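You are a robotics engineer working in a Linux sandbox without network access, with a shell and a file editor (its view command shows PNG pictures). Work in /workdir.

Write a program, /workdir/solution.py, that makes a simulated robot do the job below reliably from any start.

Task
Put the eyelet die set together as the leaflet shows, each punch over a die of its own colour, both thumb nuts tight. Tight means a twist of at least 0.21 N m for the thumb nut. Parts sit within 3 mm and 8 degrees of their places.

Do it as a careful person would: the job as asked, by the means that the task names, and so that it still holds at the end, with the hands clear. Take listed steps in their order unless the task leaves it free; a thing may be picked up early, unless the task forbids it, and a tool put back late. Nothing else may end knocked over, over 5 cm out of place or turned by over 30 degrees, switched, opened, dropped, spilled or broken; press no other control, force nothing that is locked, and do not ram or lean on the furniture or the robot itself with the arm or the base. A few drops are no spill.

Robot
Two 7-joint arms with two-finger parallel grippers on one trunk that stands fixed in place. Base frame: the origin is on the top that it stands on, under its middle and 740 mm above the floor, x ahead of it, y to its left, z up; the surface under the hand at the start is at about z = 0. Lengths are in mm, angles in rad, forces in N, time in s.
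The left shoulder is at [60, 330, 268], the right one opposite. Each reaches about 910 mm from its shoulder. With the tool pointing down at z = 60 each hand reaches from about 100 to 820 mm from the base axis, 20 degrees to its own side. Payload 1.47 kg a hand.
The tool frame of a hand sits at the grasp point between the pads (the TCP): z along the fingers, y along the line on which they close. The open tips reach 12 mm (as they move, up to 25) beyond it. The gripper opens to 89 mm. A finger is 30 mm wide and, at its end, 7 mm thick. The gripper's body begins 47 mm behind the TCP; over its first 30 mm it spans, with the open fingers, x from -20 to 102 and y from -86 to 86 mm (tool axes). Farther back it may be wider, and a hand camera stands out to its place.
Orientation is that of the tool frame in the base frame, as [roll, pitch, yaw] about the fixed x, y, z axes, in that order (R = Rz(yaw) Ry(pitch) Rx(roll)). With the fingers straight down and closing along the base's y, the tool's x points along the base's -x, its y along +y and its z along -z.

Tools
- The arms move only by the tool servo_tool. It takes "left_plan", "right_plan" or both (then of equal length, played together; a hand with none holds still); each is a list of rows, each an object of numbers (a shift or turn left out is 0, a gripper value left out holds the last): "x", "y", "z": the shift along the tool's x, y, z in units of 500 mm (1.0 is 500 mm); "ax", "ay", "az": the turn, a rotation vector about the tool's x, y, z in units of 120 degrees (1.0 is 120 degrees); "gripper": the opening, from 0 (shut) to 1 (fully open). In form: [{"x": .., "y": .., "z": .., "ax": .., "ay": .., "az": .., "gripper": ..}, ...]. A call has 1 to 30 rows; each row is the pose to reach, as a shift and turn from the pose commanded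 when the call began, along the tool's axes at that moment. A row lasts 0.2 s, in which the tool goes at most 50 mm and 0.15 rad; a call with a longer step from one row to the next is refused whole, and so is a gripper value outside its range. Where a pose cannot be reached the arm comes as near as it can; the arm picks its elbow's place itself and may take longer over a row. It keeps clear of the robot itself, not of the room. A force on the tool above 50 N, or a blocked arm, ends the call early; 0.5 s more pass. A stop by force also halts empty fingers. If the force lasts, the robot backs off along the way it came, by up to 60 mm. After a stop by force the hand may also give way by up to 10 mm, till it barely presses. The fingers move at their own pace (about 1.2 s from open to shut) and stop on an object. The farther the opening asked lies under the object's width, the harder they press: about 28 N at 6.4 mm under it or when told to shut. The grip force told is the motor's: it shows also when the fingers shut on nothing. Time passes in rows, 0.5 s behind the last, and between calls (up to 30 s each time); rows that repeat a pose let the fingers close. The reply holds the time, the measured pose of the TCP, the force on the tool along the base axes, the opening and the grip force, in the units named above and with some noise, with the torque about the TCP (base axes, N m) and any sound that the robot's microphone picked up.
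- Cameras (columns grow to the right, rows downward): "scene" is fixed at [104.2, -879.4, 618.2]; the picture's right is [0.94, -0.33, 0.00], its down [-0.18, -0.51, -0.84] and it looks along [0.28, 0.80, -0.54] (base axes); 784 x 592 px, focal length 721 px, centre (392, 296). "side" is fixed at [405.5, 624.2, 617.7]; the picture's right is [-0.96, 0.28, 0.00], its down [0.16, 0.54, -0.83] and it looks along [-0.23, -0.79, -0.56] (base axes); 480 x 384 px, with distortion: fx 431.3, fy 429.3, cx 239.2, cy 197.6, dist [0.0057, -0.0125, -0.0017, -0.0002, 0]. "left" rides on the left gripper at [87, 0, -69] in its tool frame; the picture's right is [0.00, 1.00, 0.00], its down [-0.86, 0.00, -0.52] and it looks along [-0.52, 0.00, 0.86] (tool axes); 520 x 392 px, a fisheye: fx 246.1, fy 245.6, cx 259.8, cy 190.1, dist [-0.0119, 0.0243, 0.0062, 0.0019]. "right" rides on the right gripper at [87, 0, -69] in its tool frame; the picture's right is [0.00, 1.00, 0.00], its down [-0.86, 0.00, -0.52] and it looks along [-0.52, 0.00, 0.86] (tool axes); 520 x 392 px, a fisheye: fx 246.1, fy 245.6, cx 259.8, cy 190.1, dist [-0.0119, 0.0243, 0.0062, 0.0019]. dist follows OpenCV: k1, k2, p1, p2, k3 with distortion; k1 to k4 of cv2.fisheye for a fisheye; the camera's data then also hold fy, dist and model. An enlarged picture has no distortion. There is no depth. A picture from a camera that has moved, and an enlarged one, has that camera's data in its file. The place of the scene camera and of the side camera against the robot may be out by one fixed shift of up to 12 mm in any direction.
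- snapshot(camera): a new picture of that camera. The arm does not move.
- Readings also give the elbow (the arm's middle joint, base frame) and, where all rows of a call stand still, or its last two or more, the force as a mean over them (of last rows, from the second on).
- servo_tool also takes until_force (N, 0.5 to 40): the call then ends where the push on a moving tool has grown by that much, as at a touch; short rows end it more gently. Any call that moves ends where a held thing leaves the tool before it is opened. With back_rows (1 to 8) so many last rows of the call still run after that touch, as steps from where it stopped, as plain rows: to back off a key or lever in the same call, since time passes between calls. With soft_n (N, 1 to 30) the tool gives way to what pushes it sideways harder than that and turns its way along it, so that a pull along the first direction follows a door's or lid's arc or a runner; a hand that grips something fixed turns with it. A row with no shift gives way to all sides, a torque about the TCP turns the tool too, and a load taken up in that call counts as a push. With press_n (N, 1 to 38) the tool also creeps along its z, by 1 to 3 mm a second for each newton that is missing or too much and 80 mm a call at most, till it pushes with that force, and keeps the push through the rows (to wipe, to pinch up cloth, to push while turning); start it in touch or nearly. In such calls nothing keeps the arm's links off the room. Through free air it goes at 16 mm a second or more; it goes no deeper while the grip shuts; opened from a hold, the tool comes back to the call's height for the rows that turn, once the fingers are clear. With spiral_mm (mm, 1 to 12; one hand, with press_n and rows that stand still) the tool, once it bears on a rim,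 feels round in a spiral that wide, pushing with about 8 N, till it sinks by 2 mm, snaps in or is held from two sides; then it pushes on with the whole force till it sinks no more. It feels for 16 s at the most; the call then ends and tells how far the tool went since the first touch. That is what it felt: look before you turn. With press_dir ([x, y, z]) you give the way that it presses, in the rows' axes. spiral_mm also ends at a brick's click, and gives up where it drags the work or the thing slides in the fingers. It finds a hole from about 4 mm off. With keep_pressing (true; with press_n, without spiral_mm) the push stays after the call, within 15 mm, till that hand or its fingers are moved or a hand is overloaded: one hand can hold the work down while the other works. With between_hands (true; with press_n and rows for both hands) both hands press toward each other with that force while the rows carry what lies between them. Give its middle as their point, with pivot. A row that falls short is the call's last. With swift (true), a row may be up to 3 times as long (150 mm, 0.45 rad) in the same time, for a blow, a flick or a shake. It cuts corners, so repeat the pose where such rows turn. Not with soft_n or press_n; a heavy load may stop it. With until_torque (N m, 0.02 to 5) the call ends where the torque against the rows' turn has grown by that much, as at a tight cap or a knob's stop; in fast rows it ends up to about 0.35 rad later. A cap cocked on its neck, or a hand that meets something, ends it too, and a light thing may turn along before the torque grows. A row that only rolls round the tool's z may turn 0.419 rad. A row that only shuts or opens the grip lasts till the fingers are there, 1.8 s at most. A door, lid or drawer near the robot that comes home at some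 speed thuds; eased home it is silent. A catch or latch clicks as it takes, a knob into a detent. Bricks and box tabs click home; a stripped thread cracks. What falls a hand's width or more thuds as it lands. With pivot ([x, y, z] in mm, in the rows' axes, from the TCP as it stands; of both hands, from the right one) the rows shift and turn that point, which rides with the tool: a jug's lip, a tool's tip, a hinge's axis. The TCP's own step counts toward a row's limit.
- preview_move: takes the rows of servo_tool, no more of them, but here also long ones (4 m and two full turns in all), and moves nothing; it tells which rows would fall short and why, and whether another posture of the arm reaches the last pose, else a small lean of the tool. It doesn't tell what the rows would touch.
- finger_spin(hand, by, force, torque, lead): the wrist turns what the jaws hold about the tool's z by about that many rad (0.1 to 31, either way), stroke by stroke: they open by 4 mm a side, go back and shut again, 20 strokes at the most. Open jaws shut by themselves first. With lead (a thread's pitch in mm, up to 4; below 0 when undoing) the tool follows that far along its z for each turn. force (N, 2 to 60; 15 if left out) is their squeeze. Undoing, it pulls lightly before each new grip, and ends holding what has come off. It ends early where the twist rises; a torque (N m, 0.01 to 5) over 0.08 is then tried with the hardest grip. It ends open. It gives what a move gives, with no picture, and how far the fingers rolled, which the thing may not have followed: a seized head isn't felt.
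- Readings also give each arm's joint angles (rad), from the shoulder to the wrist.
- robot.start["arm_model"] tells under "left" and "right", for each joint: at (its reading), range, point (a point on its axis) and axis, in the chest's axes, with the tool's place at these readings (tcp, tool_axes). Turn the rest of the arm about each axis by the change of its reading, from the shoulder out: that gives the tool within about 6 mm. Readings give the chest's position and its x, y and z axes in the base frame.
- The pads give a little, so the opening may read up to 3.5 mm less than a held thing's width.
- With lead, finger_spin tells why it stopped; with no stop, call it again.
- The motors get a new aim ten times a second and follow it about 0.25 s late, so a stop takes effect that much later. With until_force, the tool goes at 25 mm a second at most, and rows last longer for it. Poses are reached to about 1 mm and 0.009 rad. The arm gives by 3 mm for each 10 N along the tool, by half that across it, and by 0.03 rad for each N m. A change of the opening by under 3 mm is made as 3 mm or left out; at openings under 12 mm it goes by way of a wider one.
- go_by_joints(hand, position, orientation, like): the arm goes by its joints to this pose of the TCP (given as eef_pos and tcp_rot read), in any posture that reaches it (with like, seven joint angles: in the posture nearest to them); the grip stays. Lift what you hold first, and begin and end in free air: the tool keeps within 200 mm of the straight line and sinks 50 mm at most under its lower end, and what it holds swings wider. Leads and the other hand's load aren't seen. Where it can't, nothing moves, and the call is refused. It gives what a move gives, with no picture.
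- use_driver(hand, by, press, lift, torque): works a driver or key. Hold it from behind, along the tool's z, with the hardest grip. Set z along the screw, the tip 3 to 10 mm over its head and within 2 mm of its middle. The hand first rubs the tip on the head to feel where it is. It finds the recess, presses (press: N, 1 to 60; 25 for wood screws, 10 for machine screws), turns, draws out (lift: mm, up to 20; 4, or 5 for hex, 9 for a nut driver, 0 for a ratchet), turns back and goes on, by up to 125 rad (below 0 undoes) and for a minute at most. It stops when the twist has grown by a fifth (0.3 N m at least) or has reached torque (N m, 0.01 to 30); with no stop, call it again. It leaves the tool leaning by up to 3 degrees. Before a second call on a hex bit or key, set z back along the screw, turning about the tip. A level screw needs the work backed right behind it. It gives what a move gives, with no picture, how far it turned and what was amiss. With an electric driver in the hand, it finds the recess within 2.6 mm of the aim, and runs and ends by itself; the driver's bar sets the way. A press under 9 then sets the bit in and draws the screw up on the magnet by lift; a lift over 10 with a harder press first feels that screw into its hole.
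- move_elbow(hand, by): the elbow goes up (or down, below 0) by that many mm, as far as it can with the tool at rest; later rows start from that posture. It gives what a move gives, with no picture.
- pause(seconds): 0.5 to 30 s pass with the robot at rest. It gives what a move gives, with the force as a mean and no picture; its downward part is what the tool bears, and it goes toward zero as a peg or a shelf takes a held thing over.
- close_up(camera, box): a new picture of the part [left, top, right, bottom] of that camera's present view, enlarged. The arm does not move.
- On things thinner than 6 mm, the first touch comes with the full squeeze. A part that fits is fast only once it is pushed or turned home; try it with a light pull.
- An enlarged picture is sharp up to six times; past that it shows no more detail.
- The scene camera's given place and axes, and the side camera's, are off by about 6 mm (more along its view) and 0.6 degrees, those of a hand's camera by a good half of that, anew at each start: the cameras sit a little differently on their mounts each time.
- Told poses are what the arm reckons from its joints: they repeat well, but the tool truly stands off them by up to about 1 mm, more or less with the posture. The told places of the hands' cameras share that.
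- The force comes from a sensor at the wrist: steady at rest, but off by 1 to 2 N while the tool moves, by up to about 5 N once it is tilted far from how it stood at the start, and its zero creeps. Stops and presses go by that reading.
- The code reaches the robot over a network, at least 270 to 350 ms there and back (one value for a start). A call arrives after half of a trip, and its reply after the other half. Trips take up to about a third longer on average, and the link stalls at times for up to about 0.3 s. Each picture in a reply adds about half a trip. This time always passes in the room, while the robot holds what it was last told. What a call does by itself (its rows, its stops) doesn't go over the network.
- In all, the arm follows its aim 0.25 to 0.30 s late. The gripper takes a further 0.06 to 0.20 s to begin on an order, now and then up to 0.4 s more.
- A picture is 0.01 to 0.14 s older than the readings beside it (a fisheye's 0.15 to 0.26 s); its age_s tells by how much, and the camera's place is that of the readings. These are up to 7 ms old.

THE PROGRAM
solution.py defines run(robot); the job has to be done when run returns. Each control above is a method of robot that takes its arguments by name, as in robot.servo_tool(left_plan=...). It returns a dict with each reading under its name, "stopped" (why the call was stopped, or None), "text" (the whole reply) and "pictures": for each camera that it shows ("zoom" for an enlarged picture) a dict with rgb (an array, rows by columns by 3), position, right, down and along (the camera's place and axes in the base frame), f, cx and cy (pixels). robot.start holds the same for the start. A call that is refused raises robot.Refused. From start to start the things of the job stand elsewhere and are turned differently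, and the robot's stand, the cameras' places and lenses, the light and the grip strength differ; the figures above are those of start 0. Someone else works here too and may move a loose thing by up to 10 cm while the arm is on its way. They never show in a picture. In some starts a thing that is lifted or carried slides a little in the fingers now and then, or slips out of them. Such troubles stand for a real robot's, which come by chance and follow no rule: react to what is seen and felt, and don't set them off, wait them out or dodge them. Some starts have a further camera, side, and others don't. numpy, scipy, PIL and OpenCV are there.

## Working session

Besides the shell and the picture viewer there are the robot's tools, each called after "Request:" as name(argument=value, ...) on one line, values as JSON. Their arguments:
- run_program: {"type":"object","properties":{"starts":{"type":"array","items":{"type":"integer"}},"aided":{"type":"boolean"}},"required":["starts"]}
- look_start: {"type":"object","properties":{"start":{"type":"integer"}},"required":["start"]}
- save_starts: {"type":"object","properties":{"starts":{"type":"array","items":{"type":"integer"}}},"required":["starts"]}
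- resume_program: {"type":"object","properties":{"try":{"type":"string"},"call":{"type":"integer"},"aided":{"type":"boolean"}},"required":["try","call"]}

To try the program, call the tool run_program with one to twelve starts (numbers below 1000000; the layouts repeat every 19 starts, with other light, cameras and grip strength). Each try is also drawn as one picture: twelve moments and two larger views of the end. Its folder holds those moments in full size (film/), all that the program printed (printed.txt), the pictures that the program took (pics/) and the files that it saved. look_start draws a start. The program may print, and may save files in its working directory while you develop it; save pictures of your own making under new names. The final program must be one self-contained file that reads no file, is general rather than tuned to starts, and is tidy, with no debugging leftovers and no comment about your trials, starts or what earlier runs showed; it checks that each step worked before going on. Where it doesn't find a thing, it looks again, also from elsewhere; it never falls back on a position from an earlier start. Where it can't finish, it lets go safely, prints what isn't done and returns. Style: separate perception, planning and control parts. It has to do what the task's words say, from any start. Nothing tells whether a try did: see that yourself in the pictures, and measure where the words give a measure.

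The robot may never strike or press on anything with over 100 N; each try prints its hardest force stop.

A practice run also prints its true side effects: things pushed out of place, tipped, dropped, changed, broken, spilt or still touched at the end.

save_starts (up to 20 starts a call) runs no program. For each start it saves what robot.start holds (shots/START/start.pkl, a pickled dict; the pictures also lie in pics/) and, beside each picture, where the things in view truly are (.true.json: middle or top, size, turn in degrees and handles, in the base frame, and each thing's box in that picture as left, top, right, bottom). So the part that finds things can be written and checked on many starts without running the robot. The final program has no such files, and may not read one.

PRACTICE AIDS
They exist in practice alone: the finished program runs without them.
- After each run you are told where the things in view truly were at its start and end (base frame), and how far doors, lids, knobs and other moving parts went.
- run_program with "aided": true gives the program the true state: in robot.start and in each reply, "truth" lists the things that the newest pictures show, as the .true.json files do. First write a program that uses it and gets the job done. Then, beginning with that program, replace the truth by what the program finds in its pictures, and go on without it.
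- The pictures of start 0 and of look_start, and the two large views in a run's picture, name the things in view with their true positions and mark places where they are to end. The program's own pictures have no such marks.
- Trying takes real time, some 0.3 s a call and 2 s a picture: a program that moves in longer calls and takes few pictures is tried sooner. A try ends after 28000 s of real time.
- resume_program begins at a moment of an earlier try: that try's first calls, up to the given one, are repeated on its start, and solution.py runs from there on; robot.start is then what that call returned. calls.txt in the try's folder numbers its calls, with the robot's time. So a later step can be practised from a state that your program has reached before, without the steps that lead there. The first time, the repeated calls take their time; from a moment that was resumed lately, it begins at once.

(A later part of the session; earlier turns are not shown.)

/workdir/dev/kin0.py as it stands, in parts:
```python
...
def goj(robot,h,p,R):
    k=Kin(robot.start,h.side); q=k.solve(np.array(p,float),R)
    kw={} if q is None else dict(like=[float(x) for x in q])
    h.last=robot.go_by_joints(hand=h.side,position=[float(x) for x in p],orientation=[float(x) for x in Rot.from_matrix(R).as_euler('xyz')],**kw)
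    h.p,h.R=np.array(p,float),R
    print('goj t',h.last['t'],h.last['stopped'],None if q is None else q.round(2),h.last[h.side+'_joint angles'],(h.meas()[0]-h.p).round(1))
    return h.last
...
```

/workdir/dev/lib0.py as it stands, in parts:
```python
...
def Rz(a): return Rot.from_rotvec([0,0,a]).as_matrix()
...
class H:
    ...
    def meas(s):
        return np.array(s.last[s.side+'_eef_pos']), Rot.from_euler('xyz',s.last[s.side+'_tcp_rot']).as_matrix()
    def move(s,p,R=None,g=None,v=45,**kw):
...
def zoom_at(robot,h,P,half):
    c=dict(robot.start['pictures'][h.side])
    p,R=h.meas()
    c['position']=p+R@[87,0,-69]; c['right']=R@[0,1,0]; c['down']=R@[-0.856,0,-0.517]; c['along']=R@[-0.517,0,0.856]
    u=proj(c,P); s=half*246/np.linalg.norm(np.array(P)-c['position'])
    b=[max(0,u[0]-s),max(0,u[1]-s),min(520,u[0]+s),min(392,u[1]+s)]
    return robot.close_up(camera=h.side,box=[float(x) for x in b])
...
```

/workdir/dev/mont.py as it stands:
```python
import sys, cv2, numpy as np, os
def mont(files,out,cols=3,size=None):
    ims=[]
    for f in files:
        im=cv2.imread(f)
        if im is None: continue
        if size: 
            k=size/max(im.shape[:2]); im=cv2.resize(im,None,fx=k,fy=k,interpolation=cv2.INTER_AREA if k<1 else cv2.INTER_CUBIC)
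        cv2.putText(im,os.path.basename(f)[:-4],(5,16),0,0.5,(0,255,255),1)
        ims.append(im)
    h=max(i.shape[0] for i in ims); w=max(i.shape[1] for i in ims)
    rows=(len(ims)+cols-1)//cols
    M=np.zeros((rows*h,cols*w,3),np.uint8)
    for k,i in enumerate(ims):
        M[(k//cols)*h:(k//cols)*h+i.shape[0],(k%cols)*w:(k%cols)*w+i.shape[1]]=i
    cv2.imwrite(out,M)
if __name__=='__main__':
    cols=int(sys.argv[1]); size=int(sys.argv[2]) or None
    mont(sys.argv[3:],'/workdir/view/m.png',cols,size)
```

View /workdir/view/m1.png

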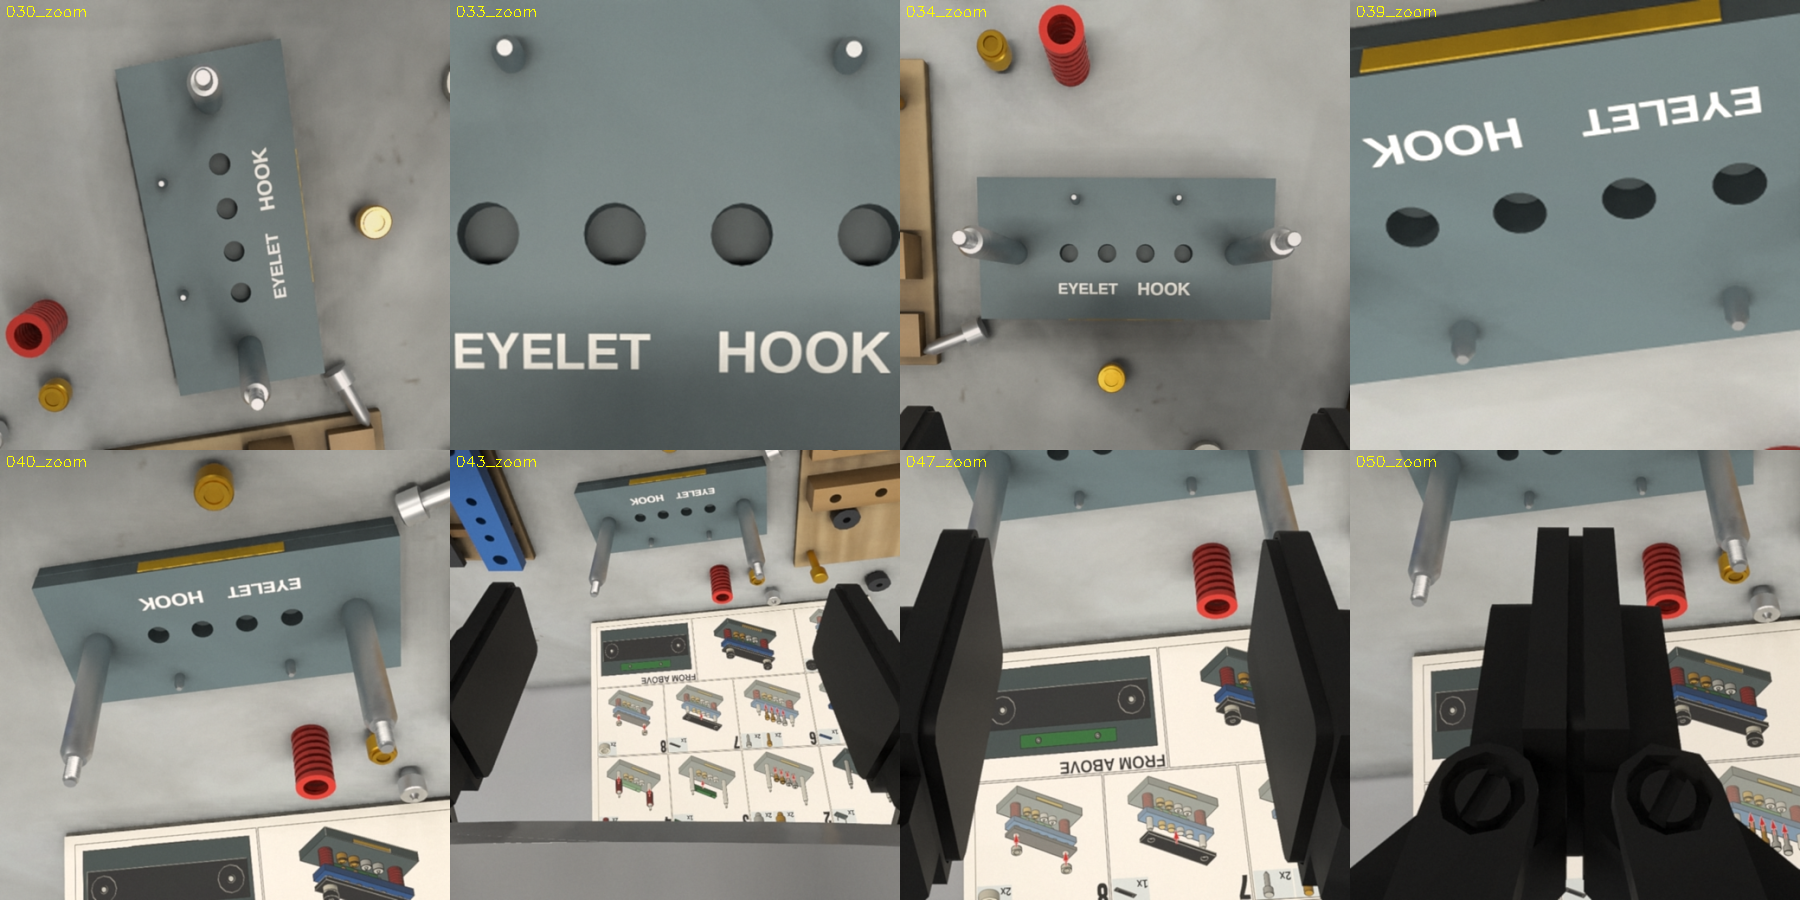

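View /workdir/view/m.png

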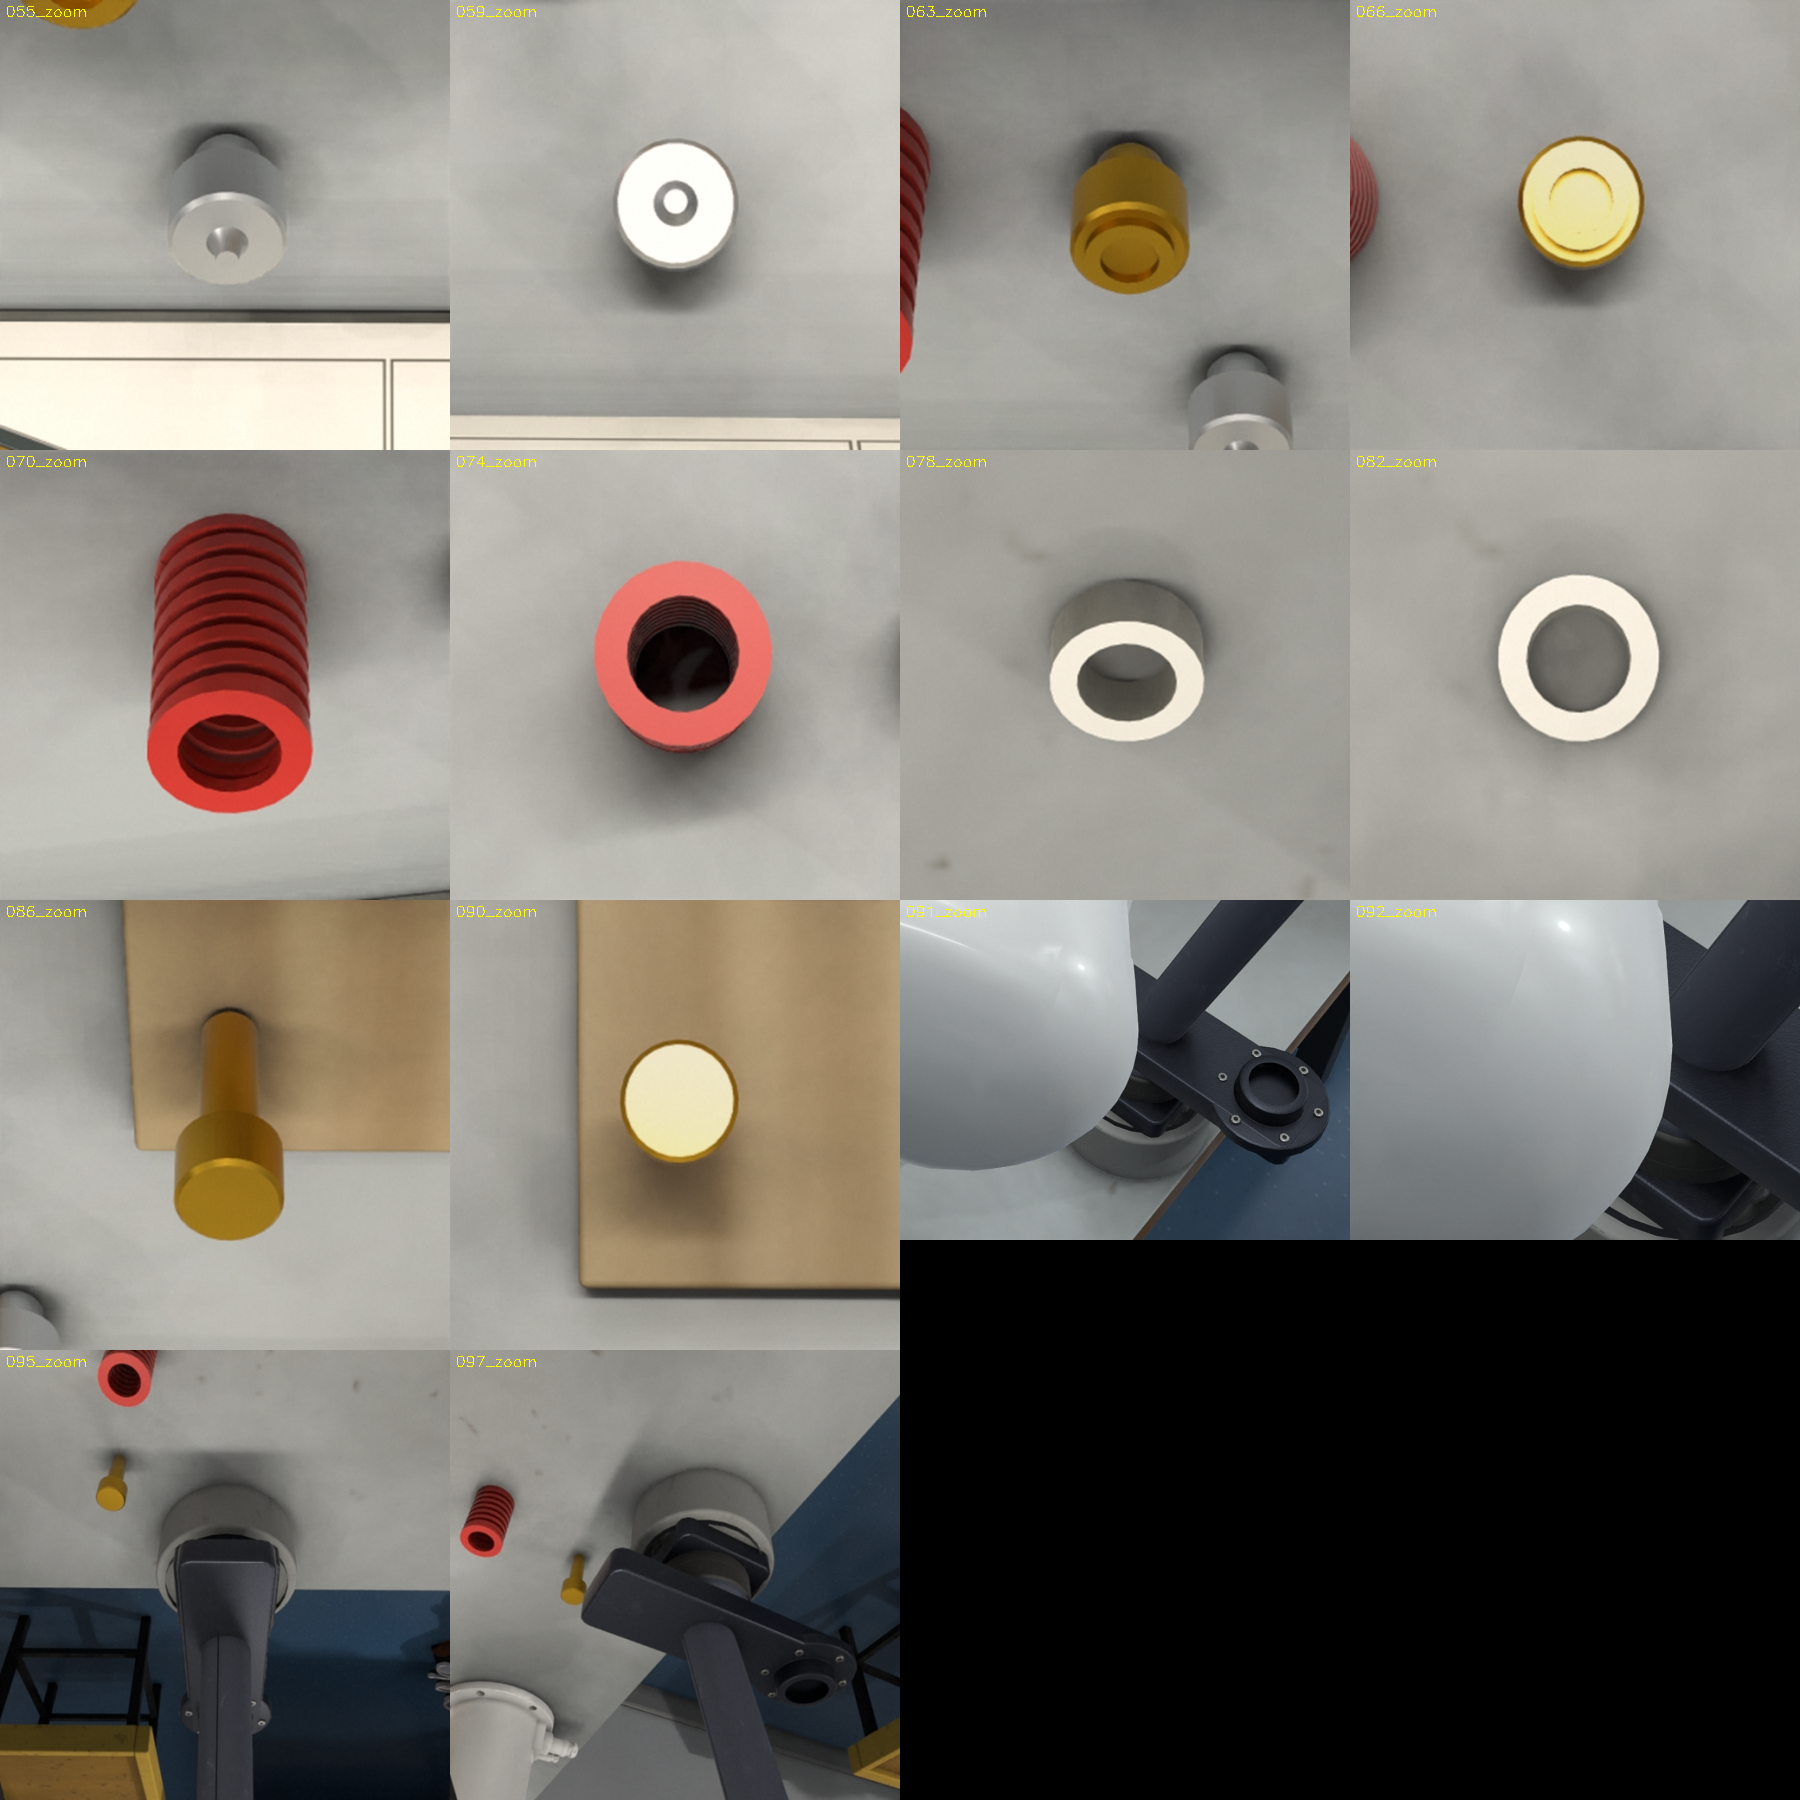

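```bash
cd /workdir; cat > dev/meas.py <<'EOF'
"""dev-only: measure geometry by multi-view edge fitting"""
import numpy as np, cv2, pickle
from scipy.spatial.transform import Rotation as Rot
from scipy.optimize import least_squares
np.set_printoptions(suppress=True,precision=2,linewidth=200)
def rv(w): return Rot.from_rotvec(w).as_matrix()
class V:
    def __init__(s,pic):
        s.rgb=pic['rgb']; s.C=np.array(pic['position'],float)
        R=np.stack([pic['right'],pic['down'],pic['along']],1); u,_,vt=np.linalg.svd(R); s.R=u@vt
        s.f=pic['f']; s.c=np.array([pic['cx'],pic['cy']])-0.5
        g=cv2.GaussianBlur(s.rgb.astype(np.float32),(0,0),0.8)
        s.gx=cv2.Scharr(g,-1,1,0)/32; s.gy=cv2.Scharr(g,-1,0,1)/32
    def cam(s,d): return s.C+s.R@d[:3], s.R@rv(d[3:6]/200)
    def proj(s,P,d):
        C,R=s.cam(d); Q=(P-C)@R
        return Q[...,:2]/Q[...,2:]*s.f+s.c
    def search(s,uv,n,rng):
        t=np.arange(-rng,rng+.01,0.5); X=(uv[:,None]+t[None,:,None]*n[:,None]).astype(np.float32)
        gx=cv2.remap(s.gx,X[...,0],X[...,1],cv2.INTER_LINEAR); gy=cv2.remap(s.gy,X[...,0],X[...,1],cv2.INTER_LINEAR)
        m=np.linalg.norm(gx*n[:,None,:1]+gy*n[:,None,1:],axis=2)
        pk=(m[:,1:-1]>=m[:,:-2])&(m[:,1:-1]>=m[:,2:])
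        k=np.argmax(pk*m[:,1:-1]*np.exp(-0.5*(t[1:-1]/(rng*.7))**2),1)+1; i=np.arange(len(k))
        a,b,c=m[i,k-1],m[i,k],m[i,k+1]
        off=t[k]+0.5*0.5*(a-c)/np.minimum(a-2*b+c,-1e-6)
        ok=pk[i,k-1]&(b>2)&(uv>3).all(1)&(uv<np.array(s.rgb.shape[1::-1])-4).all(1)
        return off,ok,b
def circ(c,r,n=40):
    a=np.arange(n)*2*np.pi/n; u=np.stack([np.cos(a),np.sin(a),0*a],1)
    return np.array(c)+r*u, np.stack([-u[:,1],u[:,0],0*a],1)
def line(a,b,n=20):
    a,b=np.array(a,float),np.array(b,float); t=np.linspace(.04,.96,n)[:,None]
    return a+(b-a)*t, np.tile((b-a)/np.linalg.norm(b-a),(n,1))
def sil(c,r0,z0,r1,z1,C,n=12):
    d=C[:2]-np.array(c[:2]); a=np.arctan2(d[1],d[0]); out=[]
    k=(r1-r0)/(z1-z0)
    b=np.arccos(np.clip((r0+k*(C[2]-z0))/np.linalg.norm(d),-1,1))
    for s in (-1,1):
        u=np.array([np.cos(a+s*b),np.sin(a+s*b)])
        out.append(line([*(c[:2]+r0*u),z0],[*(c[:2]+r1*u),z1],n))
    return out
def fit(views,model,par,free,ranges,prior=None,verbose=True):
    """model(par,view,C)->list of (P,T) in world"""
    par=dict(par)
    def dl(p): return np.array([p.get('d%d'%i,0.) for i in range(6)])
    def pts(p,v):
        L=model(p,v,v.cam(dl(p))[0]); return np.vstack([l[0] for l in L]),np.vstack([l[1] for l in L])
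    for rng in ranges:
        obs=[]
        for v in views:
            P,T=pts(par,v); uv=v.proj(P,dl(par)); t=v.proj(P+.01*T,dl(par))-uv; t/=np.linalg.norm(t,axis=1)[:,None]
            n=np.stack([-t[:,1],t[:,0]],1); ppm=v.f/np.linalg.norm(P.mean(0)-v.C)
            off,ok,b=v.search(uv,n,max(2.,np.round(rng*ppm))); obs.append((uv+off[:,None]*n,n,ok,ppm))
        def res(x):
            p=dict(par); p.update(zip(free,x)); r=[]
            for v,(q,n,ok,ppm) in zip(views,obs):
                r.append((((v.proj(pts(p,v)[0],dl(p))-q)*n).sum(1)/ppm)[ok])
            if prior: r.append(np.array([(p[k]-m)/s*0.3 for k,(m,s) in prior.items()]))
            return np.concatenate(r)
        o=least_squares(res,[par[k] for k in free],loss='cauchy',f_scale=max(0.15,rng/4),max_nfev=15)
        par.update(zip(free,o.x))
    if verbose: print('med',np.median(np.abs(o.fun)).round(3),{k:round(float(par[k]),2) for k in free})
    ims=[]
    for v in views:
        im=cv2.resize(v.rgb[:,:,::-1],None,fx=1.5,fy=1.5,interpolation=cv2.INTER_CUBIC)
        for u in v.proj(pts(par,v)[0],dl(par)):
            if np.abs(u).max()<5000: cv2.circle(im,tuple(int(x) for x in ((u+.5)*1.5-.5)*16),12,(255,0,255),-1,cv2.LINE_AA,4)
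        ims.append(im)
    return par,ims
def save(ims,cols,name='view/m.png'):
    h=max(i.shape[0] for i in ims); w=max(i.shape[1] for i in ims); rows=(len(ims)+cols-1)//cols
    M=np.zeros((rows*h,cols*w,3),np.uint8)
    for k,i in enumerate(ims): M[(k//cols)*h:(k//cols)*h+i.shape[0],(k%cols)*w:(k%cols)*w+i.shape[1]]=i
    cv2.imwrite(name,M)
def place(L,p):
    R=rv([0,0,np.radians(p['yaw'])]); o=np.array([p['x'],p['y'],p.get('z',0)])
    return [(P@R.T+o,T@R.T) for P,T in L]
def local(C,p):
    R=rv([0,0,np.radians(p['yaw'])]); return (C-np.array([p['x'],p['y'],p.get('z',0)]))@R
EOF
cat > /tmp/a.py <<'EOF'
import sys; sys.path.insert(0,'dev')
from meas import *
log=pickle.load(open('runs/006_start4/log.pkl','rb'))['log']
views=[V(l['pic']) for l in log if l['tag'] in('holes','shoe')]
def m1(p,v,C):
    L=[circ([k*p['pitch'],p['hy'],p['top']],p['hr']) for k in (-1.5,-.5,.5,1.5)]
    a,b=p['a'],p['b']; c=[[-a,-b],[a,-b],[a,b],[-a,b]]
    if v.f<1000: L+=[line([*c[i],p['top']],[*c[(i+1)%4],p['top']]) for i in range(4)]
    return place(L,p)
par=dict(x=321,y=-100,yaw=-90,pitch=26,hy=-5,top=20,hr=6.3,a=100,b=47.5,**{'d%d'%i:0. for i in range(6)})
D=['d%d'%i for i in range(6)]
pr={k:(0,4) for k in D}
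par,ims=fit(views,m1,par,['x','y','yaw','hy','top']+D,[8,6,4,3,2],pr)
par,ims=fit(views,m1,par,['x','y','yaw','hy','top','pitch','hr','a','b']+D,[2,1,.7],pr)
def m2(p,v,C):
    L=[]; Cl=local(C,p)
    for s in (-1,1):
        c=np.array([s*p['px'],p['py']])
        L+=sil(c,p['pr'],40,p['pr'],95,Cl)+[circ([*c,p['pz']],p['tr'])]
        L+=[circ([s*p['qx'],p['qy'],p['qz']],p['qr'],12)]
    return m1(p,v,C)+place(L,p)
par.update(px=75,py=par['hy'],pr=8,pz=121,tr=3,qx=35,qy=33,qz=30,qr=1.6)
par,ims=fit(views,m2,par,['px','py','qx','qy','qz'],[5,4,3,2],None)
par,ims=fit(views,m2,par,['x','y','yaw','hy','top','pitch','hr','a','b','px','py','pr','pz','tr','qx','qy','qz','qr']+D,[1.5,1,.7,.7],pr)
pickle.dump(par,open('/tmp/par4.pkl','wb'))
save([ims[i] for i in (1,5,14,15)],2)
EOF
python3 /tmp/a.py
```

```text
med 0.086 {'x': 319.65, 'y': -100.1, 'yaw': -90.13, 'hy': -2.51, 'top': 20.17, 'd0': -1.44, 'd1': 1.1, 'd2': 3.61, 'd3': -0.42, 'd4': 0.44, 'd5': -0.09}
med 0.082 {'x': 319.62, 'y': -100.08, 'yaw': -90.12, 'hy': -2.47, 'top': 20.08, 'pitch': 25.95, 'hr': 6.26, 'a': 99.83, 'b': 47.44, 'd0': -1.46, 'd1': 0.76, 'd2': 4.27, 'd3': -0.55, 'd4': 0.46, 'd5': -0.14}
med 0.096 {'px': 74.81, 'py': -2.44, 'qx': 33.92, 'qy': 32.44, 'qz': 31.14}
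med 0.09 {'x': 319.63, 'y': -100.08, 'yaw': -90.07, 'hy': -2.46, 'top': 20.05, 'pitch': 25.95, 'hr': 6.26, 'a': 99.84, 'b': 47.43, 'px': 74.93, 'py': -2.4, 'pr': 7.98, 'pz': 120.44, 'tr': 2.97, 'qx': 33.92, 'qy': 32.44, 'qz': 31.11, 'qr': 1.5, 'd0': -0.95, 'd1': 0.82, 'd2': 4.33, 'd3': -0.5, 'd4': 0.21, 'd5': -0.45}
```

View /workdir/view/m.png

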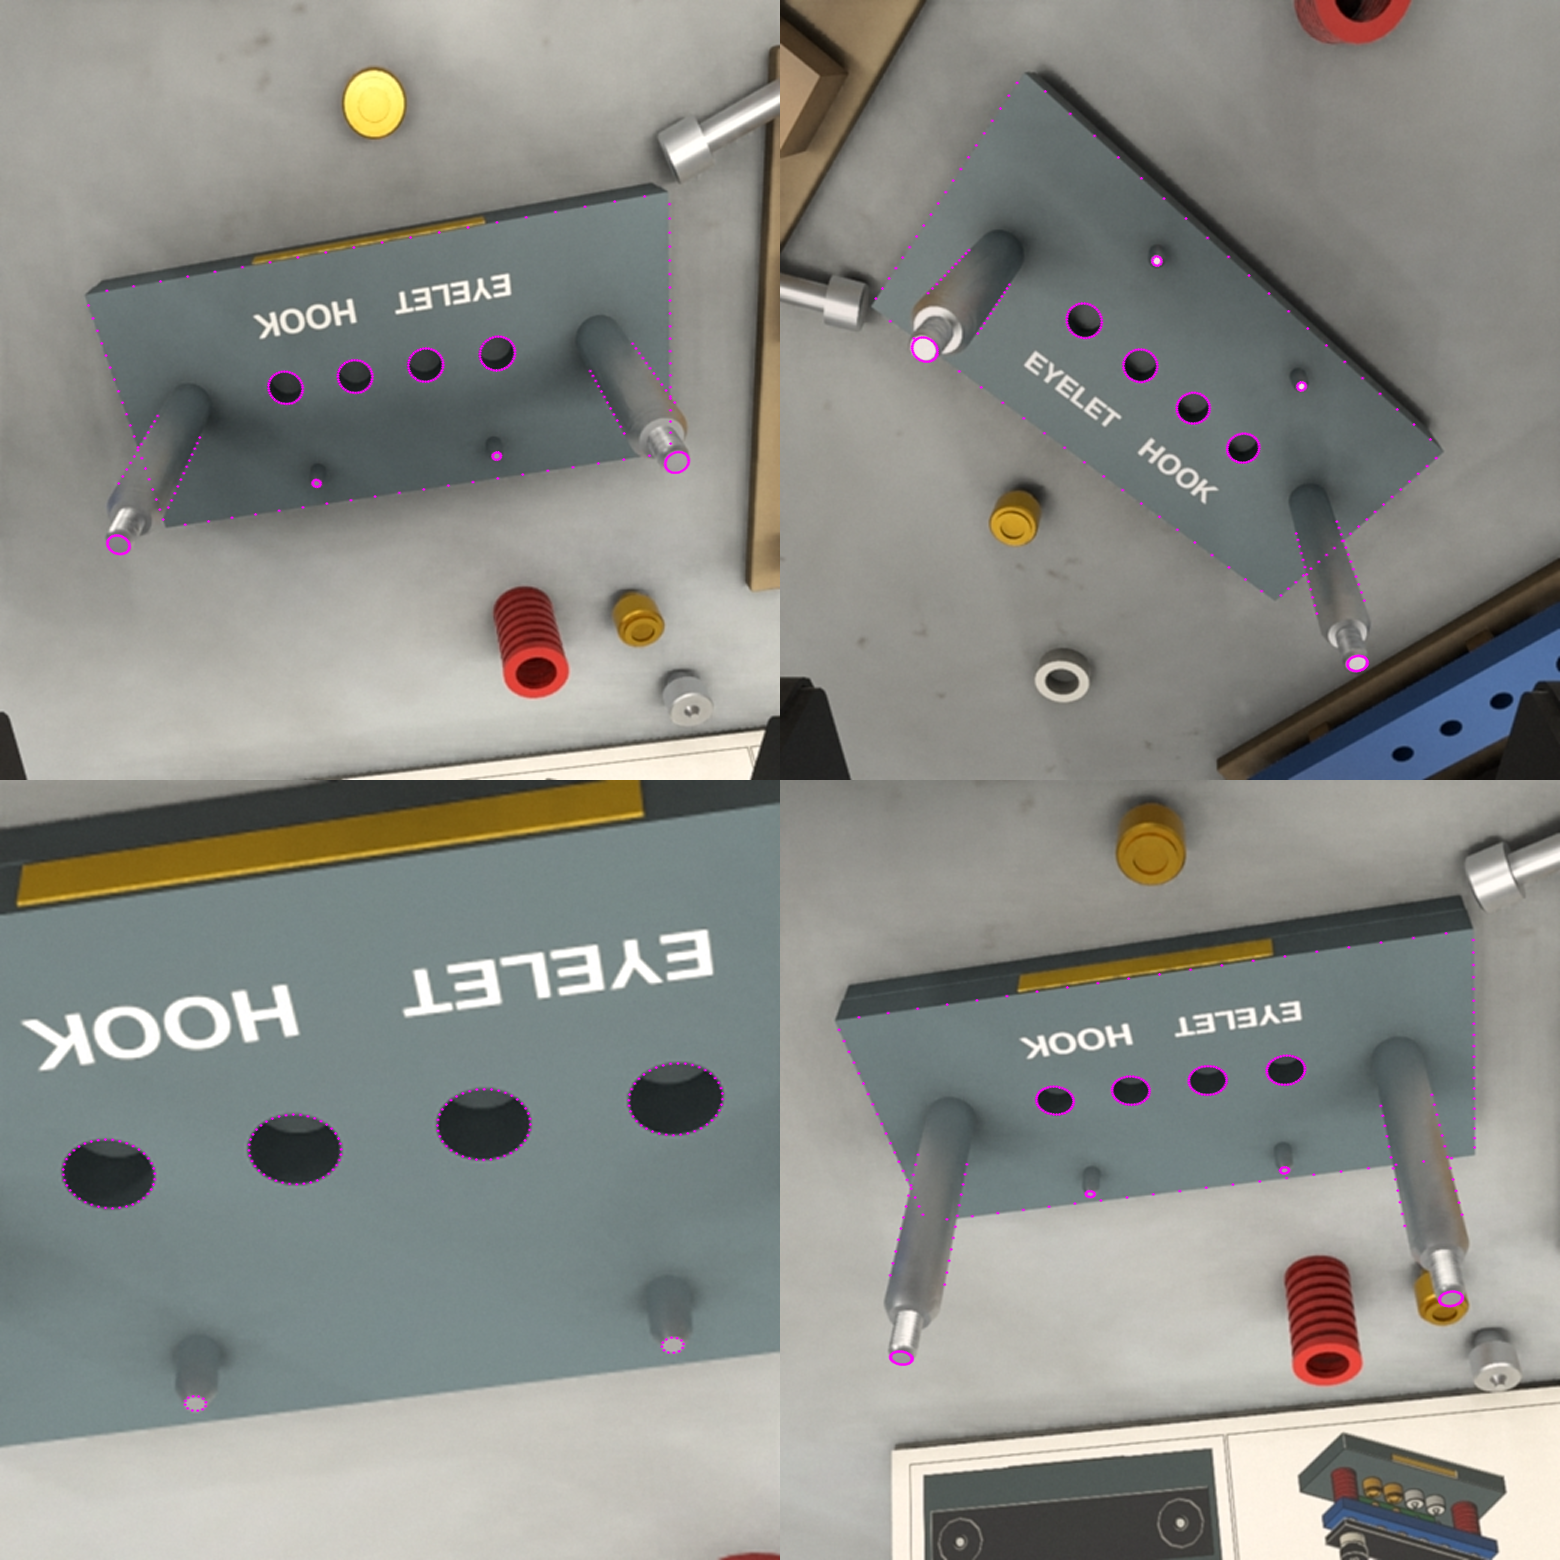

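```bash
cd /workdir; cat > dev/exp0.py <<'EOF'
FLIP=np.diag([1.,-1,-1])
def tip(gap): return -30+np.sqrt(55**2-(gap/2-9)**2)
def brief(h,tag):
    r=h.last; s=h.side
    extra=[l for l in r['text'].split('\n') if not l.startswith(('left','right','chest','t:'))]
    print(f"{tag}: t={r['t']} stop={r['stopped']} p={r[s+'_eef_pos']} F={r[s+'_ft_force']} M={r[s+'_moment']} gap={r[s+'_finger_gap']} gf={r[s+'_finger_force']}",extra or '')
def sync(h): h.p,_=h.meas()
def grip(h,g):
    h.move(h.p,g=g); brief(h,f'grip {g:.2f}')
def rows_still(n=1,**k): return [dict(x=0.,**k) for _ in range(n)]
LOG=[]
def keep(h,r,tag):
    pic=list(r['pictures'].values())[0]
    LOG.append(dict(tag=tag,side=h.side,read={k:v for k,v in h.last.items() if k not in('pictures','text','truth','arm_model')},pic=pic))
def inhand(robot,h,tag,half=35,z=20):
    p,R=h.meas(); keep(h,zoom_at(robot,h,p+R[:,2]*z,half),tag)
def pick(robot,h,xy,ztip,dia,yaw,tag,zs=190):
    R=Rz(np.radians(yaw))@FLIP
    goj(robot,h,[*xy,zs],R); grip(h,(dia+16)/88.7)
    z=ztip+tip(dia)
    h.move([*xy,z+25]); h.move([*xy,z],until_force=8); brief(h,'down')
    grip(h,0); h.move([*xy,zs]); brief(h,'up'); inhand(robot,h,tag)
    return z
def put(robot,h,xy,z,depth,dia,yaw,tag,zs=190,spiral=True):
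    R=Rz(np.radians(yaw))@FLIP
    goj(robot,h,[*xy,max(zs,z+depth+10)],R); h.move([*xy,z+depth+6]); h.move(h.p); inhand(robot,h,tag+' hover',45,30)
    h.move([*xy,z-3],until_force=6); brief(h,f'insert to {z:.1f}')
    sync(h)
    if h.p[2]>z+1.5 and spiral:
        h.last=robot.servo_tool(**{h.side+'_plan':rows_still(3)},press_n=10,spiral_mm=4); brief(h,'spiral'); sync(h)
    grip(h,(dia+10)/88.7); h.move([*h.p[:2],max(zs,z+30)]); brief(h,'left')
EOF
cat dev/lib0.py dev/kin0.py dev/exp0.py > solution.py; cat >> solution.py <<'EOF'
def run(robot):
    h,L=H(robot,'right'),H(robot,'left')
    goj(robot,L,[300,520,300],Rz(0.7)@FLIP)
    S=np.array([319.6,-100.1]); A=Rz(np.radians(-90.1))[:2,:2]; o=np.array([-0.7,0])
    at=lambda x,y=-2.5: S+A@[x,y]
    try:
        z=pick(robot,h,o+[189,86],13,20,0,'edie'); put(robot,h,at(-39),z+10,10,20,-80,'edie')
        z=pick(robot,h,o+[231,-90],13,20,0,'hdie'); put(robot,h,at(39)+[0,1.0],z+10,10,20,80,'hdie')
        z=pick(robot,h,o+[450,-13],13,20,120,'hdie'); put(robot,h,at(13)+[1.5,1.5],z+10,10,20,90,'hdie')
        z=pick(robot,h,o+[246,-436],26,14,-9,'fence'); put(robot,h,at(0,32.5),z-1,12,14,90,'fence')
        z=pick(robot,h,o+[138,53],32,27,30,'spring'); put(robot,h,at(-75),z+22,100,27,180,'spring')
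        z=pick(robot,h,o+[447,-61],32,27,100,'spring'); put(robot,h,at(75)+[1.5,0],z+22,100,27,0,'spring')
    finally:
        pickle.dump(dict(log=LOG,start=robot.start),open('log.pkl','wb'))
EOF
```

```text
(no output)
```

Request:
run_program(starts=[4])

```text
start 4: the program ran to its end; ended at 191 s after 88 calls; force stops 0; side effects: none; picture: runs/007_start4/film.png
truly, at the start (base frame, mm): die shoe middle [321.0, -100.0, 60.0], turned -90.0 degrees; eyelet die middle [500.0, 9.0, 13.0], turned -159.0 degrees; eyelet punch middle [192.0, 255.0, 7.0], turned 28.0 degrees; eyelet die middle [189.0, 86.0, 13.0], turned -23.0 degrees; eyelet punch middle [257.0, 23.0, 12.0], turned 21.0 degrees; hook die middle [231.0, -90.0, 11.0], turned 38.0 degrees; hook punch middle [419.0, 55.0, 31.0], turned 118.0 degrees; hook die middle [450.0, -13.0, 11.0], turned 29.0 degrees; hook punch middle [67.0, 71.0, 22.0], turned -141.0 degrees; die spring middle [447.0, -61.0, 22.0], turned -125.0 degrees; nylon collar middle [167.0, -161.0, 5.0], turned 18.0 degrees; die spring middle [138.0, 53.0, 22.0], turned 97.0 degrees; nylon collar middle [509.0, 234.0, 5.0], turned 122.0 degrees; punch holder middle [268.0, -301.0, 28.0], turned 171.0 degrees; striker plate middle [256.0, -374.0, 25.0], turned 171.0 degrees; edge fence middle [246.0, -436.0, 29.0], turned 171.0 degrees
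truly, at the end (base frame, mm): die shoe middle [318.0, -101.0, 60.0], turned -90.0 degrees; eyelet die middle [500.0, 9.0, 13.0], turned -159.0 degrees; eyelet punch middle [192.0, 255.0, 7.0], turned 28.0 degrees; eyelet die middle [315.0, -62.0, 23.0], turned -103.0 degrees; eyelet punch middle [257.0, 23.0, 12.0], turned 21.0 degrees; hook die middle [204.0, -252.0, 10.0], turned 82.0 degrees; hook punch middle [419.0, 55.0, 31.0], turned 118.0 degrees; hook die middle [315.0, -114.0, 21.0], turned -4.0 degrees; hook punch middle [67.0, 71.0, 22.0], turned -141.0 degrees; die spring middle [316.0, -176.0, 42.0], turned 136.0 degrees; nylon collar middle [167.0, -161.0, 5.0], turned 18.0 degrees; die spring middle [315.0, -25.0, 42.0], turned -106.0 degrees; nylon collar middle [509.0, 234.0, 5.0], turned 122.0 degrees; punch holder middle [268.0, -301.0, 28.0], turned 171.0 degrees; striker plate middle [256.0, -374.0, 25.0], turned 171.0 degrees; edge fence middle [350.0, -101.0, 28.0], turned -89.0 degrees
p=None p=[137.0, 52.8, 56.7] F=[-0.1, 0.0, -0.1] M=[0.0, -0.02, 0.01] gap=26.9 gf=22.9 
up: t=141.8 stop=None p=[137.0, 52.4, 190.2] F=[-0.2, 0.1, -0.7] M=[0.0, -0.04, 0.01] gap=26.9 gf=22.8 
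goj t 146.9 None [ 0.87 -0.19  0.    2.36  0.    0.97 -2.27] [0.895, -0.188, -0.026, 2.358, -0.005, 0.974, -2.265] [-0.3 -0.5 -0.4]
insert to 78.8: t=155.3 stop=stopped in row 3 (right hand): the force on the tool changed by as much as was asked; the commanded pose now lies on the row's line, as far along as the tool got p=[317.0, -25.6, 76.8] F=[-0.3, 0.0, 0.4] M=[-0.05, -0.05, 0.0] gap=26.5 gf=23.2 ["stopped in row 3 (right hand): the force on the tool changed by as much as was asked; the commanded pose now lies on the row's line, as far along as the tool got"]
grip 0.42: t=156.8 stop=None p=[317.6, -24.8, 76.8] F=[-0.5, 0.3, 0.4] M=[-0.04, -0.06, 0.01] gap=36.3 gf=0.0 
left: t=158.3 stop=None p=[317.1, -25.2, 190.1] F=[-0.2, 0.4, -0.3] M=[-0.06, -0.02, 0.01] gap=36.3 gf=0.1 
goj t 160.7 None [ 0.61  0.04  0.    2.1   0.    0.99 -1.14] [0.677, 0.044, -0.07, 2.101, 0.002, 0.998, -1.136] [ 0.1 -0.3  0.4]
grip 0.48: t=162.2 stop=None p=[446.1, -61.0, 190.1] F=[-0.3, 0.3, -0.1] M=[-0.05, -0.04, 0.01] gap=43.7 gf=0.0 
down: t=165.6 stop=None p=[445.9, -61.3, 56.8] F=[-0.3, 0.1, 0.3] M=[0.0, -0.04, 0.0] gap=43.7 gf=0.0 
grip 0.00: t=167.3 stop=None p=[445.9, -61.3, 57.0] F=[0.0, 0.4, 0.6] M=[-0.03, -0.01, 0.0] gap=26.1 gf=22.6 
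up: t=168.8 stop=None p=[445.8, -60.9, 189.4] F=[-0.1, 0.4, -0.5] M=[-0.07, -0.02, 0.0] gap=26.1 gf=22.5 
goj t 172.4 None [ 0.54 -0.55  0.    2.66  0.    1.03  0.54] [0.536, -0.548, 0.002, 2.655, 0.002, 1.042, 0.536] [-0.4 -0.4  0.3]
insert to 78.8: t=177.4 stop=stopped in row 1 (right hand): the force on the tool changed by as much as was asked; the commanded pose now lies on the row's line, as far along as the tool got p=[318.9, -174.6, 163.2] F=[0.0, 0.4, -0.5] M=[-0.06, 0.0, 0.01] gap=26.1 gf=23.6 ["stopped in row 1 (right hand): the force on the tool changed by as much as was asked; the commanded pose now lies on the row's line, as far along as the tool got"]
spiral: t=187.7 stop=None p=[315.6, -176.0, 83.6] F=[-0.2, -0.1, -0.6] M=[0.01, -0.02, 0.0] gap=26.1 gf=23.2 ['the right tool went since the first touch: [-1.8, -0.5, -56.2]']
grip 0.42: t=189.2 stop=None p=[315.6, -176.0, 83.5] F=[-0.1, 0.0, 0.0] M=[0.0, 0.0, 0.0] gap=37.4 gf=0.0 
left: t=190.7 stop=None p=[314.4, -176.5, 189.8] F=[-0.4, 0.3, 0.1] M=[-0.05, -0.05, 0.0] gap=37.4 gf=0.1
```

```bash
cd /workdir; d=$(ls -d runs/*_start4 | tail -1); grep -v ^goj $d/printed.txt; python3 dev/mont.py 4 450 $(ls $d/pics/*_zoom.png)
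```

```text
grip 0.41: t=11.0 stop=None p=[188.1, 86.1, 190.1] F=[-0.5, 0.5, -0.1] M=[-0.07, -0.07, 0.01] gap=35.5 gf=0.0 
down: t=14.4 stop=None p=[188.4, 86.3, 37.6] F=[0.0, 0.3, -0.1] M=[-0.05, 0.0, 0.01] gap=35.5 gf=0.1 
grip 0.00: t=16.1 stop=None p=[188.5, 86.5, 38.0] F=[0.0, 0.2, 0.1] M=[-0.03, 0.01, 0.01] gap=19.9 gf=23.7 
up: t=17.9 stop=None p=[188.2, 85.4, 189.9] F=[-0.6, 0.5, -0.1] M=[-0.09, -0.08, 0.0] gap=19.9 gf=23.1 
insert to 48.0: t=25.7 stop=stopped in row 1 (right hand): the force on the tool changed by as much as was asked; the commanded pose now lies on the row's line, as far along as the tool got p=[317.2, -60.7, 47.6] F=[0.3, 0.6, 0.8] M=[-0.04, 0.01, 0.0] gap=19.9 gf=22.9 ["stopped in row 1 (right hand): the force on the tool changed by as much as was asked; the commanded pose now lies on the row's line, as far along as the tool got"]
grip 0.34: t=27.2 stop=None p=[317.2, -60.7, 47.5] F=[0.0, 0.4, 0.1] M=[-0.06, -0.01, 0.0] gap=29.6 gf=0.0 
left: t=28.9 stop=None p=[317.3, -61.5, 190.6] F=[-0.2, 0.3, 0.0] M=[-0.04, -0.03, 0.0] gap=29.6 gf=0.2 
grip 0.41: t=32.8 stop=None p=[230.3, -90.2, 190.2] F=[0.0, 0.3, -0.2] M=[-0.05, 0.0, 0.01] gap=35.5 gf=0.0 
down: t=36.2 stop=None p=[230.1, -90.0, 38.1] F=[-0.4, 0.4, 0.2] M=[-0.07, -0.06, 0.0] gap=35.5 gf=0.0 
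grip 0.00: t=37.9 stop=None p=[230.1, -90.1, 38.0] F=[-0.5, 0.3, 0.3] M=[-0.08, -0.08, 0.0] gap=19.9 gf=22.6 
up: t=39.6 stop=stopped in row 4 (right hand): the held thing left the tool; the commanded pose is now the measured one p=[229.9, -90.5, 189.2] F=[-0.3, 0.2, -0.2] M=[-0.03, -0.05, 0.0] gap=0.0 gf=18.0 ['stopped in row 4 (right hand): the held thing left the tool; the commanded pose is now the measured one']
insert to 48.0: t=48.0 stop=None p=[316.4, -138.5, 44.8] F=[-0.2, 0.0, -0.2] M=[0.01, -0.03, 0.0] gap=0.0 gf=18.5 
grip 0.34: t=49.7 stop=None p=[316.8, -138.3, 45.0] F=[-0.3, 0.2, 0.0] M=[-0.03, -0.05, 0.01] gap=30.0 gf=0.1 
left: t=51.4 stop=None p=[316.7, -138.5, 190.2] F=[-0.1, 0.3, -0.2] M=[-0.05, -0.01, 0.0] gap=30.0 gf=0.1 
grip 0.41: t=54.7 stop=None p=[449.4, -12.8, 189.9] F=[-0.2, 0.2, -0.4] M=[-0.03, -0.04, 0.0] gap=35.9 gf=0.2 
down: t=58.1 stop=None p=[449.5, -13.1, 38.0] F=[-0.3, 0.6, -0.1] M=[-0.09, -0.04, 0.01] gap=35.9 gf=0.0 
grip 0.00: t=59.8 stop=None p=[449.5, -13.1, 37.8] F=[-0.3, 0.7, -0.1] M=[-0.12, 0.0, 0.01] gap=19.9 gf=22.9 
up: t=61.7 stop=None p=[449.1, -13.1, 190.3] F=[-0.2, 0.3, -0.7] M=[-0.04, -0.02, 0.0] gap=19.9 gf=22.8 
insert to 48.0: t=68.8 stop=stopped in row 1 (right hand): the force on the tool changed by as much as was asked; the commanded pose now lies on the row's line, as far along as the tool got p=[318.3, -112.4, 55.8] F=[-0.5, 0.3, -0.6] M=[-0.05, -0.04, 0.01] gap=19.9 gf=23.4 ["stopped in row 1 (right hand): the force on the tool changed by as much as was asked; the commanded pose now lies on the row's line, as far along as the tool got"]
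spiral: t=86.5 stop=None p=[316.6, -111.5, 48.2] F=[1.4, -4.4, 8.4] M=[0.48, 0.03, -0.15] gap=19.9 gf=23.5 ['the right tool went since the first touch: [-1.7, 0.2, -3.2]']
grip 0.34: t=88.4 stop=None p=[316.6, -111.6, 48.3] F=[-0.2, 0.5, 0.3] M=[-0.03, -0.03, 0.01] gap=29.6 gf=0.1 
left: t=90.2 stop=None p=[314.2, -115.4, 185.9] F=[-0.3, 0.4, -0.6] M=[-0.06, -0.06, 0.0] gap=29.6 gf=0.0 
grip 0.34: t=93.7 stop=None p=[245.6, -436.4, 190.4] F=[-0.3, 0.7, -0.1] M=[-0.11, -0.04, 0.0] gap=29.6 gf=0.1 
down: t=97.1 stop=None p=[244.7, -435.8, 50.5] F=[-0.5, 0.7, 0.1] M=[-0.1, -0.08, 0.01] gap=29.6 gf=0.0 
grip 0.00: t=98.6 stop=None p=[244.8, -435.8, 50.6] F=[-0.9, 0.6, -0.2] M=[-0.08, -0.15, 0.01] gap=14.0 gf=22.8 
up: t=100.3 stop=None p=[244.9, -436.0, 189.6] F=[-0.2, 0.6, -0.3] M=[-0.1, -0.04, 0.01] gap=14.0 gf=22.5 
insert to 50.0: t=108.2 stop=stopped in row 1 (right hand): the force on the tool changed by as much as was asked; the commanded pose now lies on the row's line, as far along as the tool got p=[352.2, -101.3, 58.1] F=[-0.1, -0.8, -0.1] M=[-0.11, -0.05, 0.01] gap=14.0 gf=23.4 ["stopped in row 1 (right hand): the force on the tool changed by as much as was asked; the commanded pose now lies on the row's line, as far along as the tool got"]
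spiral: t=126.7 stop=None p=[350.2, -102.1, 47.7] F=[-3.4, 1.5, 9.9] M=[-0.05, 0.08, -0.13] gap=14.0 gf=23.7 ['the right tool went since the first touch: [-2.0, -0.7, -1.9]']
grip 0.27: t=128.6 stop=None p=[350.1, -102.2, 47.6] F=[-0.5, 0.2, 0.1] M=[-0.02, -0.07, 0.01] gap=24.6 gf=0.1 
left: t=130.3 stop=None p=[348.8, -103.3, 185.3] F=[-0.2, 0.3, -0.5] M=[-0.03, -0.02, 0.0] gap=24.6 gf=0.1 
grip 0.48: t=134.9 stop=None p=[137.0, 53.2, 190.0] F=[-0.3, 0.2, -0.2] M=[-0.02, -0.04, 0.01] gap=43.3 gf=0.0 
down: t=138.4 stop=None p=[136.9, 52.7, 56.4] F=[0.0, 0.2, -0.5] M=[-0.03, 0.0, 0.01] gap=43.3 gf=0.2 
grip 0.00: t=140.1 stop=None p=[137.0, 52.8, 56.7] F=[-0.1, 0.0, -0.1] M=[0.0, -0.02, 0.01] gap=26.9 gf=22.9 
up: t=141.8 stop=None p=[137.0, 52.4, 190.2] F=[-0.2, 0.1, -0.7] M=[0.0, -0.04, 0.01] gap=26.9 gf=22.8 
insert to 78.8: t=155.3 stop=stopped in row 3 (right hand): the force on the tool changed by as much as was asked; the commanded pose now lies on the row's line, as far along as the tool got p=[317.0, -25.6, 76.8] F=[-0.3, 0.0, 0.4] M=[-0.05, -0.05, 0.0] gap=26.5 gf=23.2 ["stopped in row 3 (right hand): the force on the tool changed by as much as was asked; the commanded pose now lies on the row's line, as far along as the tool got"]
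grip 0.42: t=156.8 stop=None p=[317.6, -24.8, 76.8] F=[-0.5, 0.3, 0.4] M=[-0.04, -0.06, 0.01] gap=36.3 gf=0.0 
left: t=158.3 stop=None p=[317.1, -25.2, 190.1] F=[-0.2, 0.4, -0.3] M=[-0.06, -0.02, 0.01] gap=36.3 gf=0.1 
grip 0.48: t=162.2 stop=None p=[446.1, -61.0, 190.1] F=[-0.3, 0.3, -0.1] M=[-0.05, -0.04, 0.01] gap=43.7 gf=0.0 
down: t=165.6 stop=None p=[445.9, -61.3, 56.8] F=[-0.3, 0.1, 0.3] M=[0.0, -0.04, 0.0] gap=43.7 gf=0.0 
grip 0.00: t=167.3 stop=None p=[445.9, -61.3, 57.0] F=[0.0, 0.4, 0.6] M=[-0.03, -0.01, 0.0] gap=26.1 gf=22.6 
up: t=168.8 stop=None p=[445.8, -60.9, 189.4] F=[-0.1, 0.4, -0.5] M=[-0.07, -0.02, 0.0] gap=26.1 gf=22.5 
insert to 78.8: t=177.4 stop=stopped in row 1 (right hand): the force on the tool changed by as much as was asked; the commanded pose now lies on the row's line, as far along as the tool got p=[318.9, -174.6, 163.2] F=[0.0, 0.4, -0.5] M=[-0.06, 0.0, 0.01] gap=26.1 gf=23.6 ["stopped in row 1 (right hand): the force on the tool changed by as much as was asked; the commanded pose now lies on the row's line, as far along as the tool got"]
spiral: t=187.7 stop=None p=[315.6, -176.0, 83.6] F=[-0.2, -0.1, -0.6] M=[0.01, -0.02, 0.0] gap=26.1 gf=23.2 ['the right tool went since the first touch: [-1.8, -0.5, -56.2]']
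grip 0.42: t=189.2 stop=None p=[315.6, -176.0, 83.5] F=[-0.1, 0.0, 0.0] M=[0.0, 0.0, 0.0] gap=37.4 gf=0.0 
left: t=190.7 stop=None p=[314.4, -176.5, 189.8] F=[-0.4, 0.3, 0.1] M=[-0.05, -0.05, 0.0] gap=37.4 gf=0.1 
```

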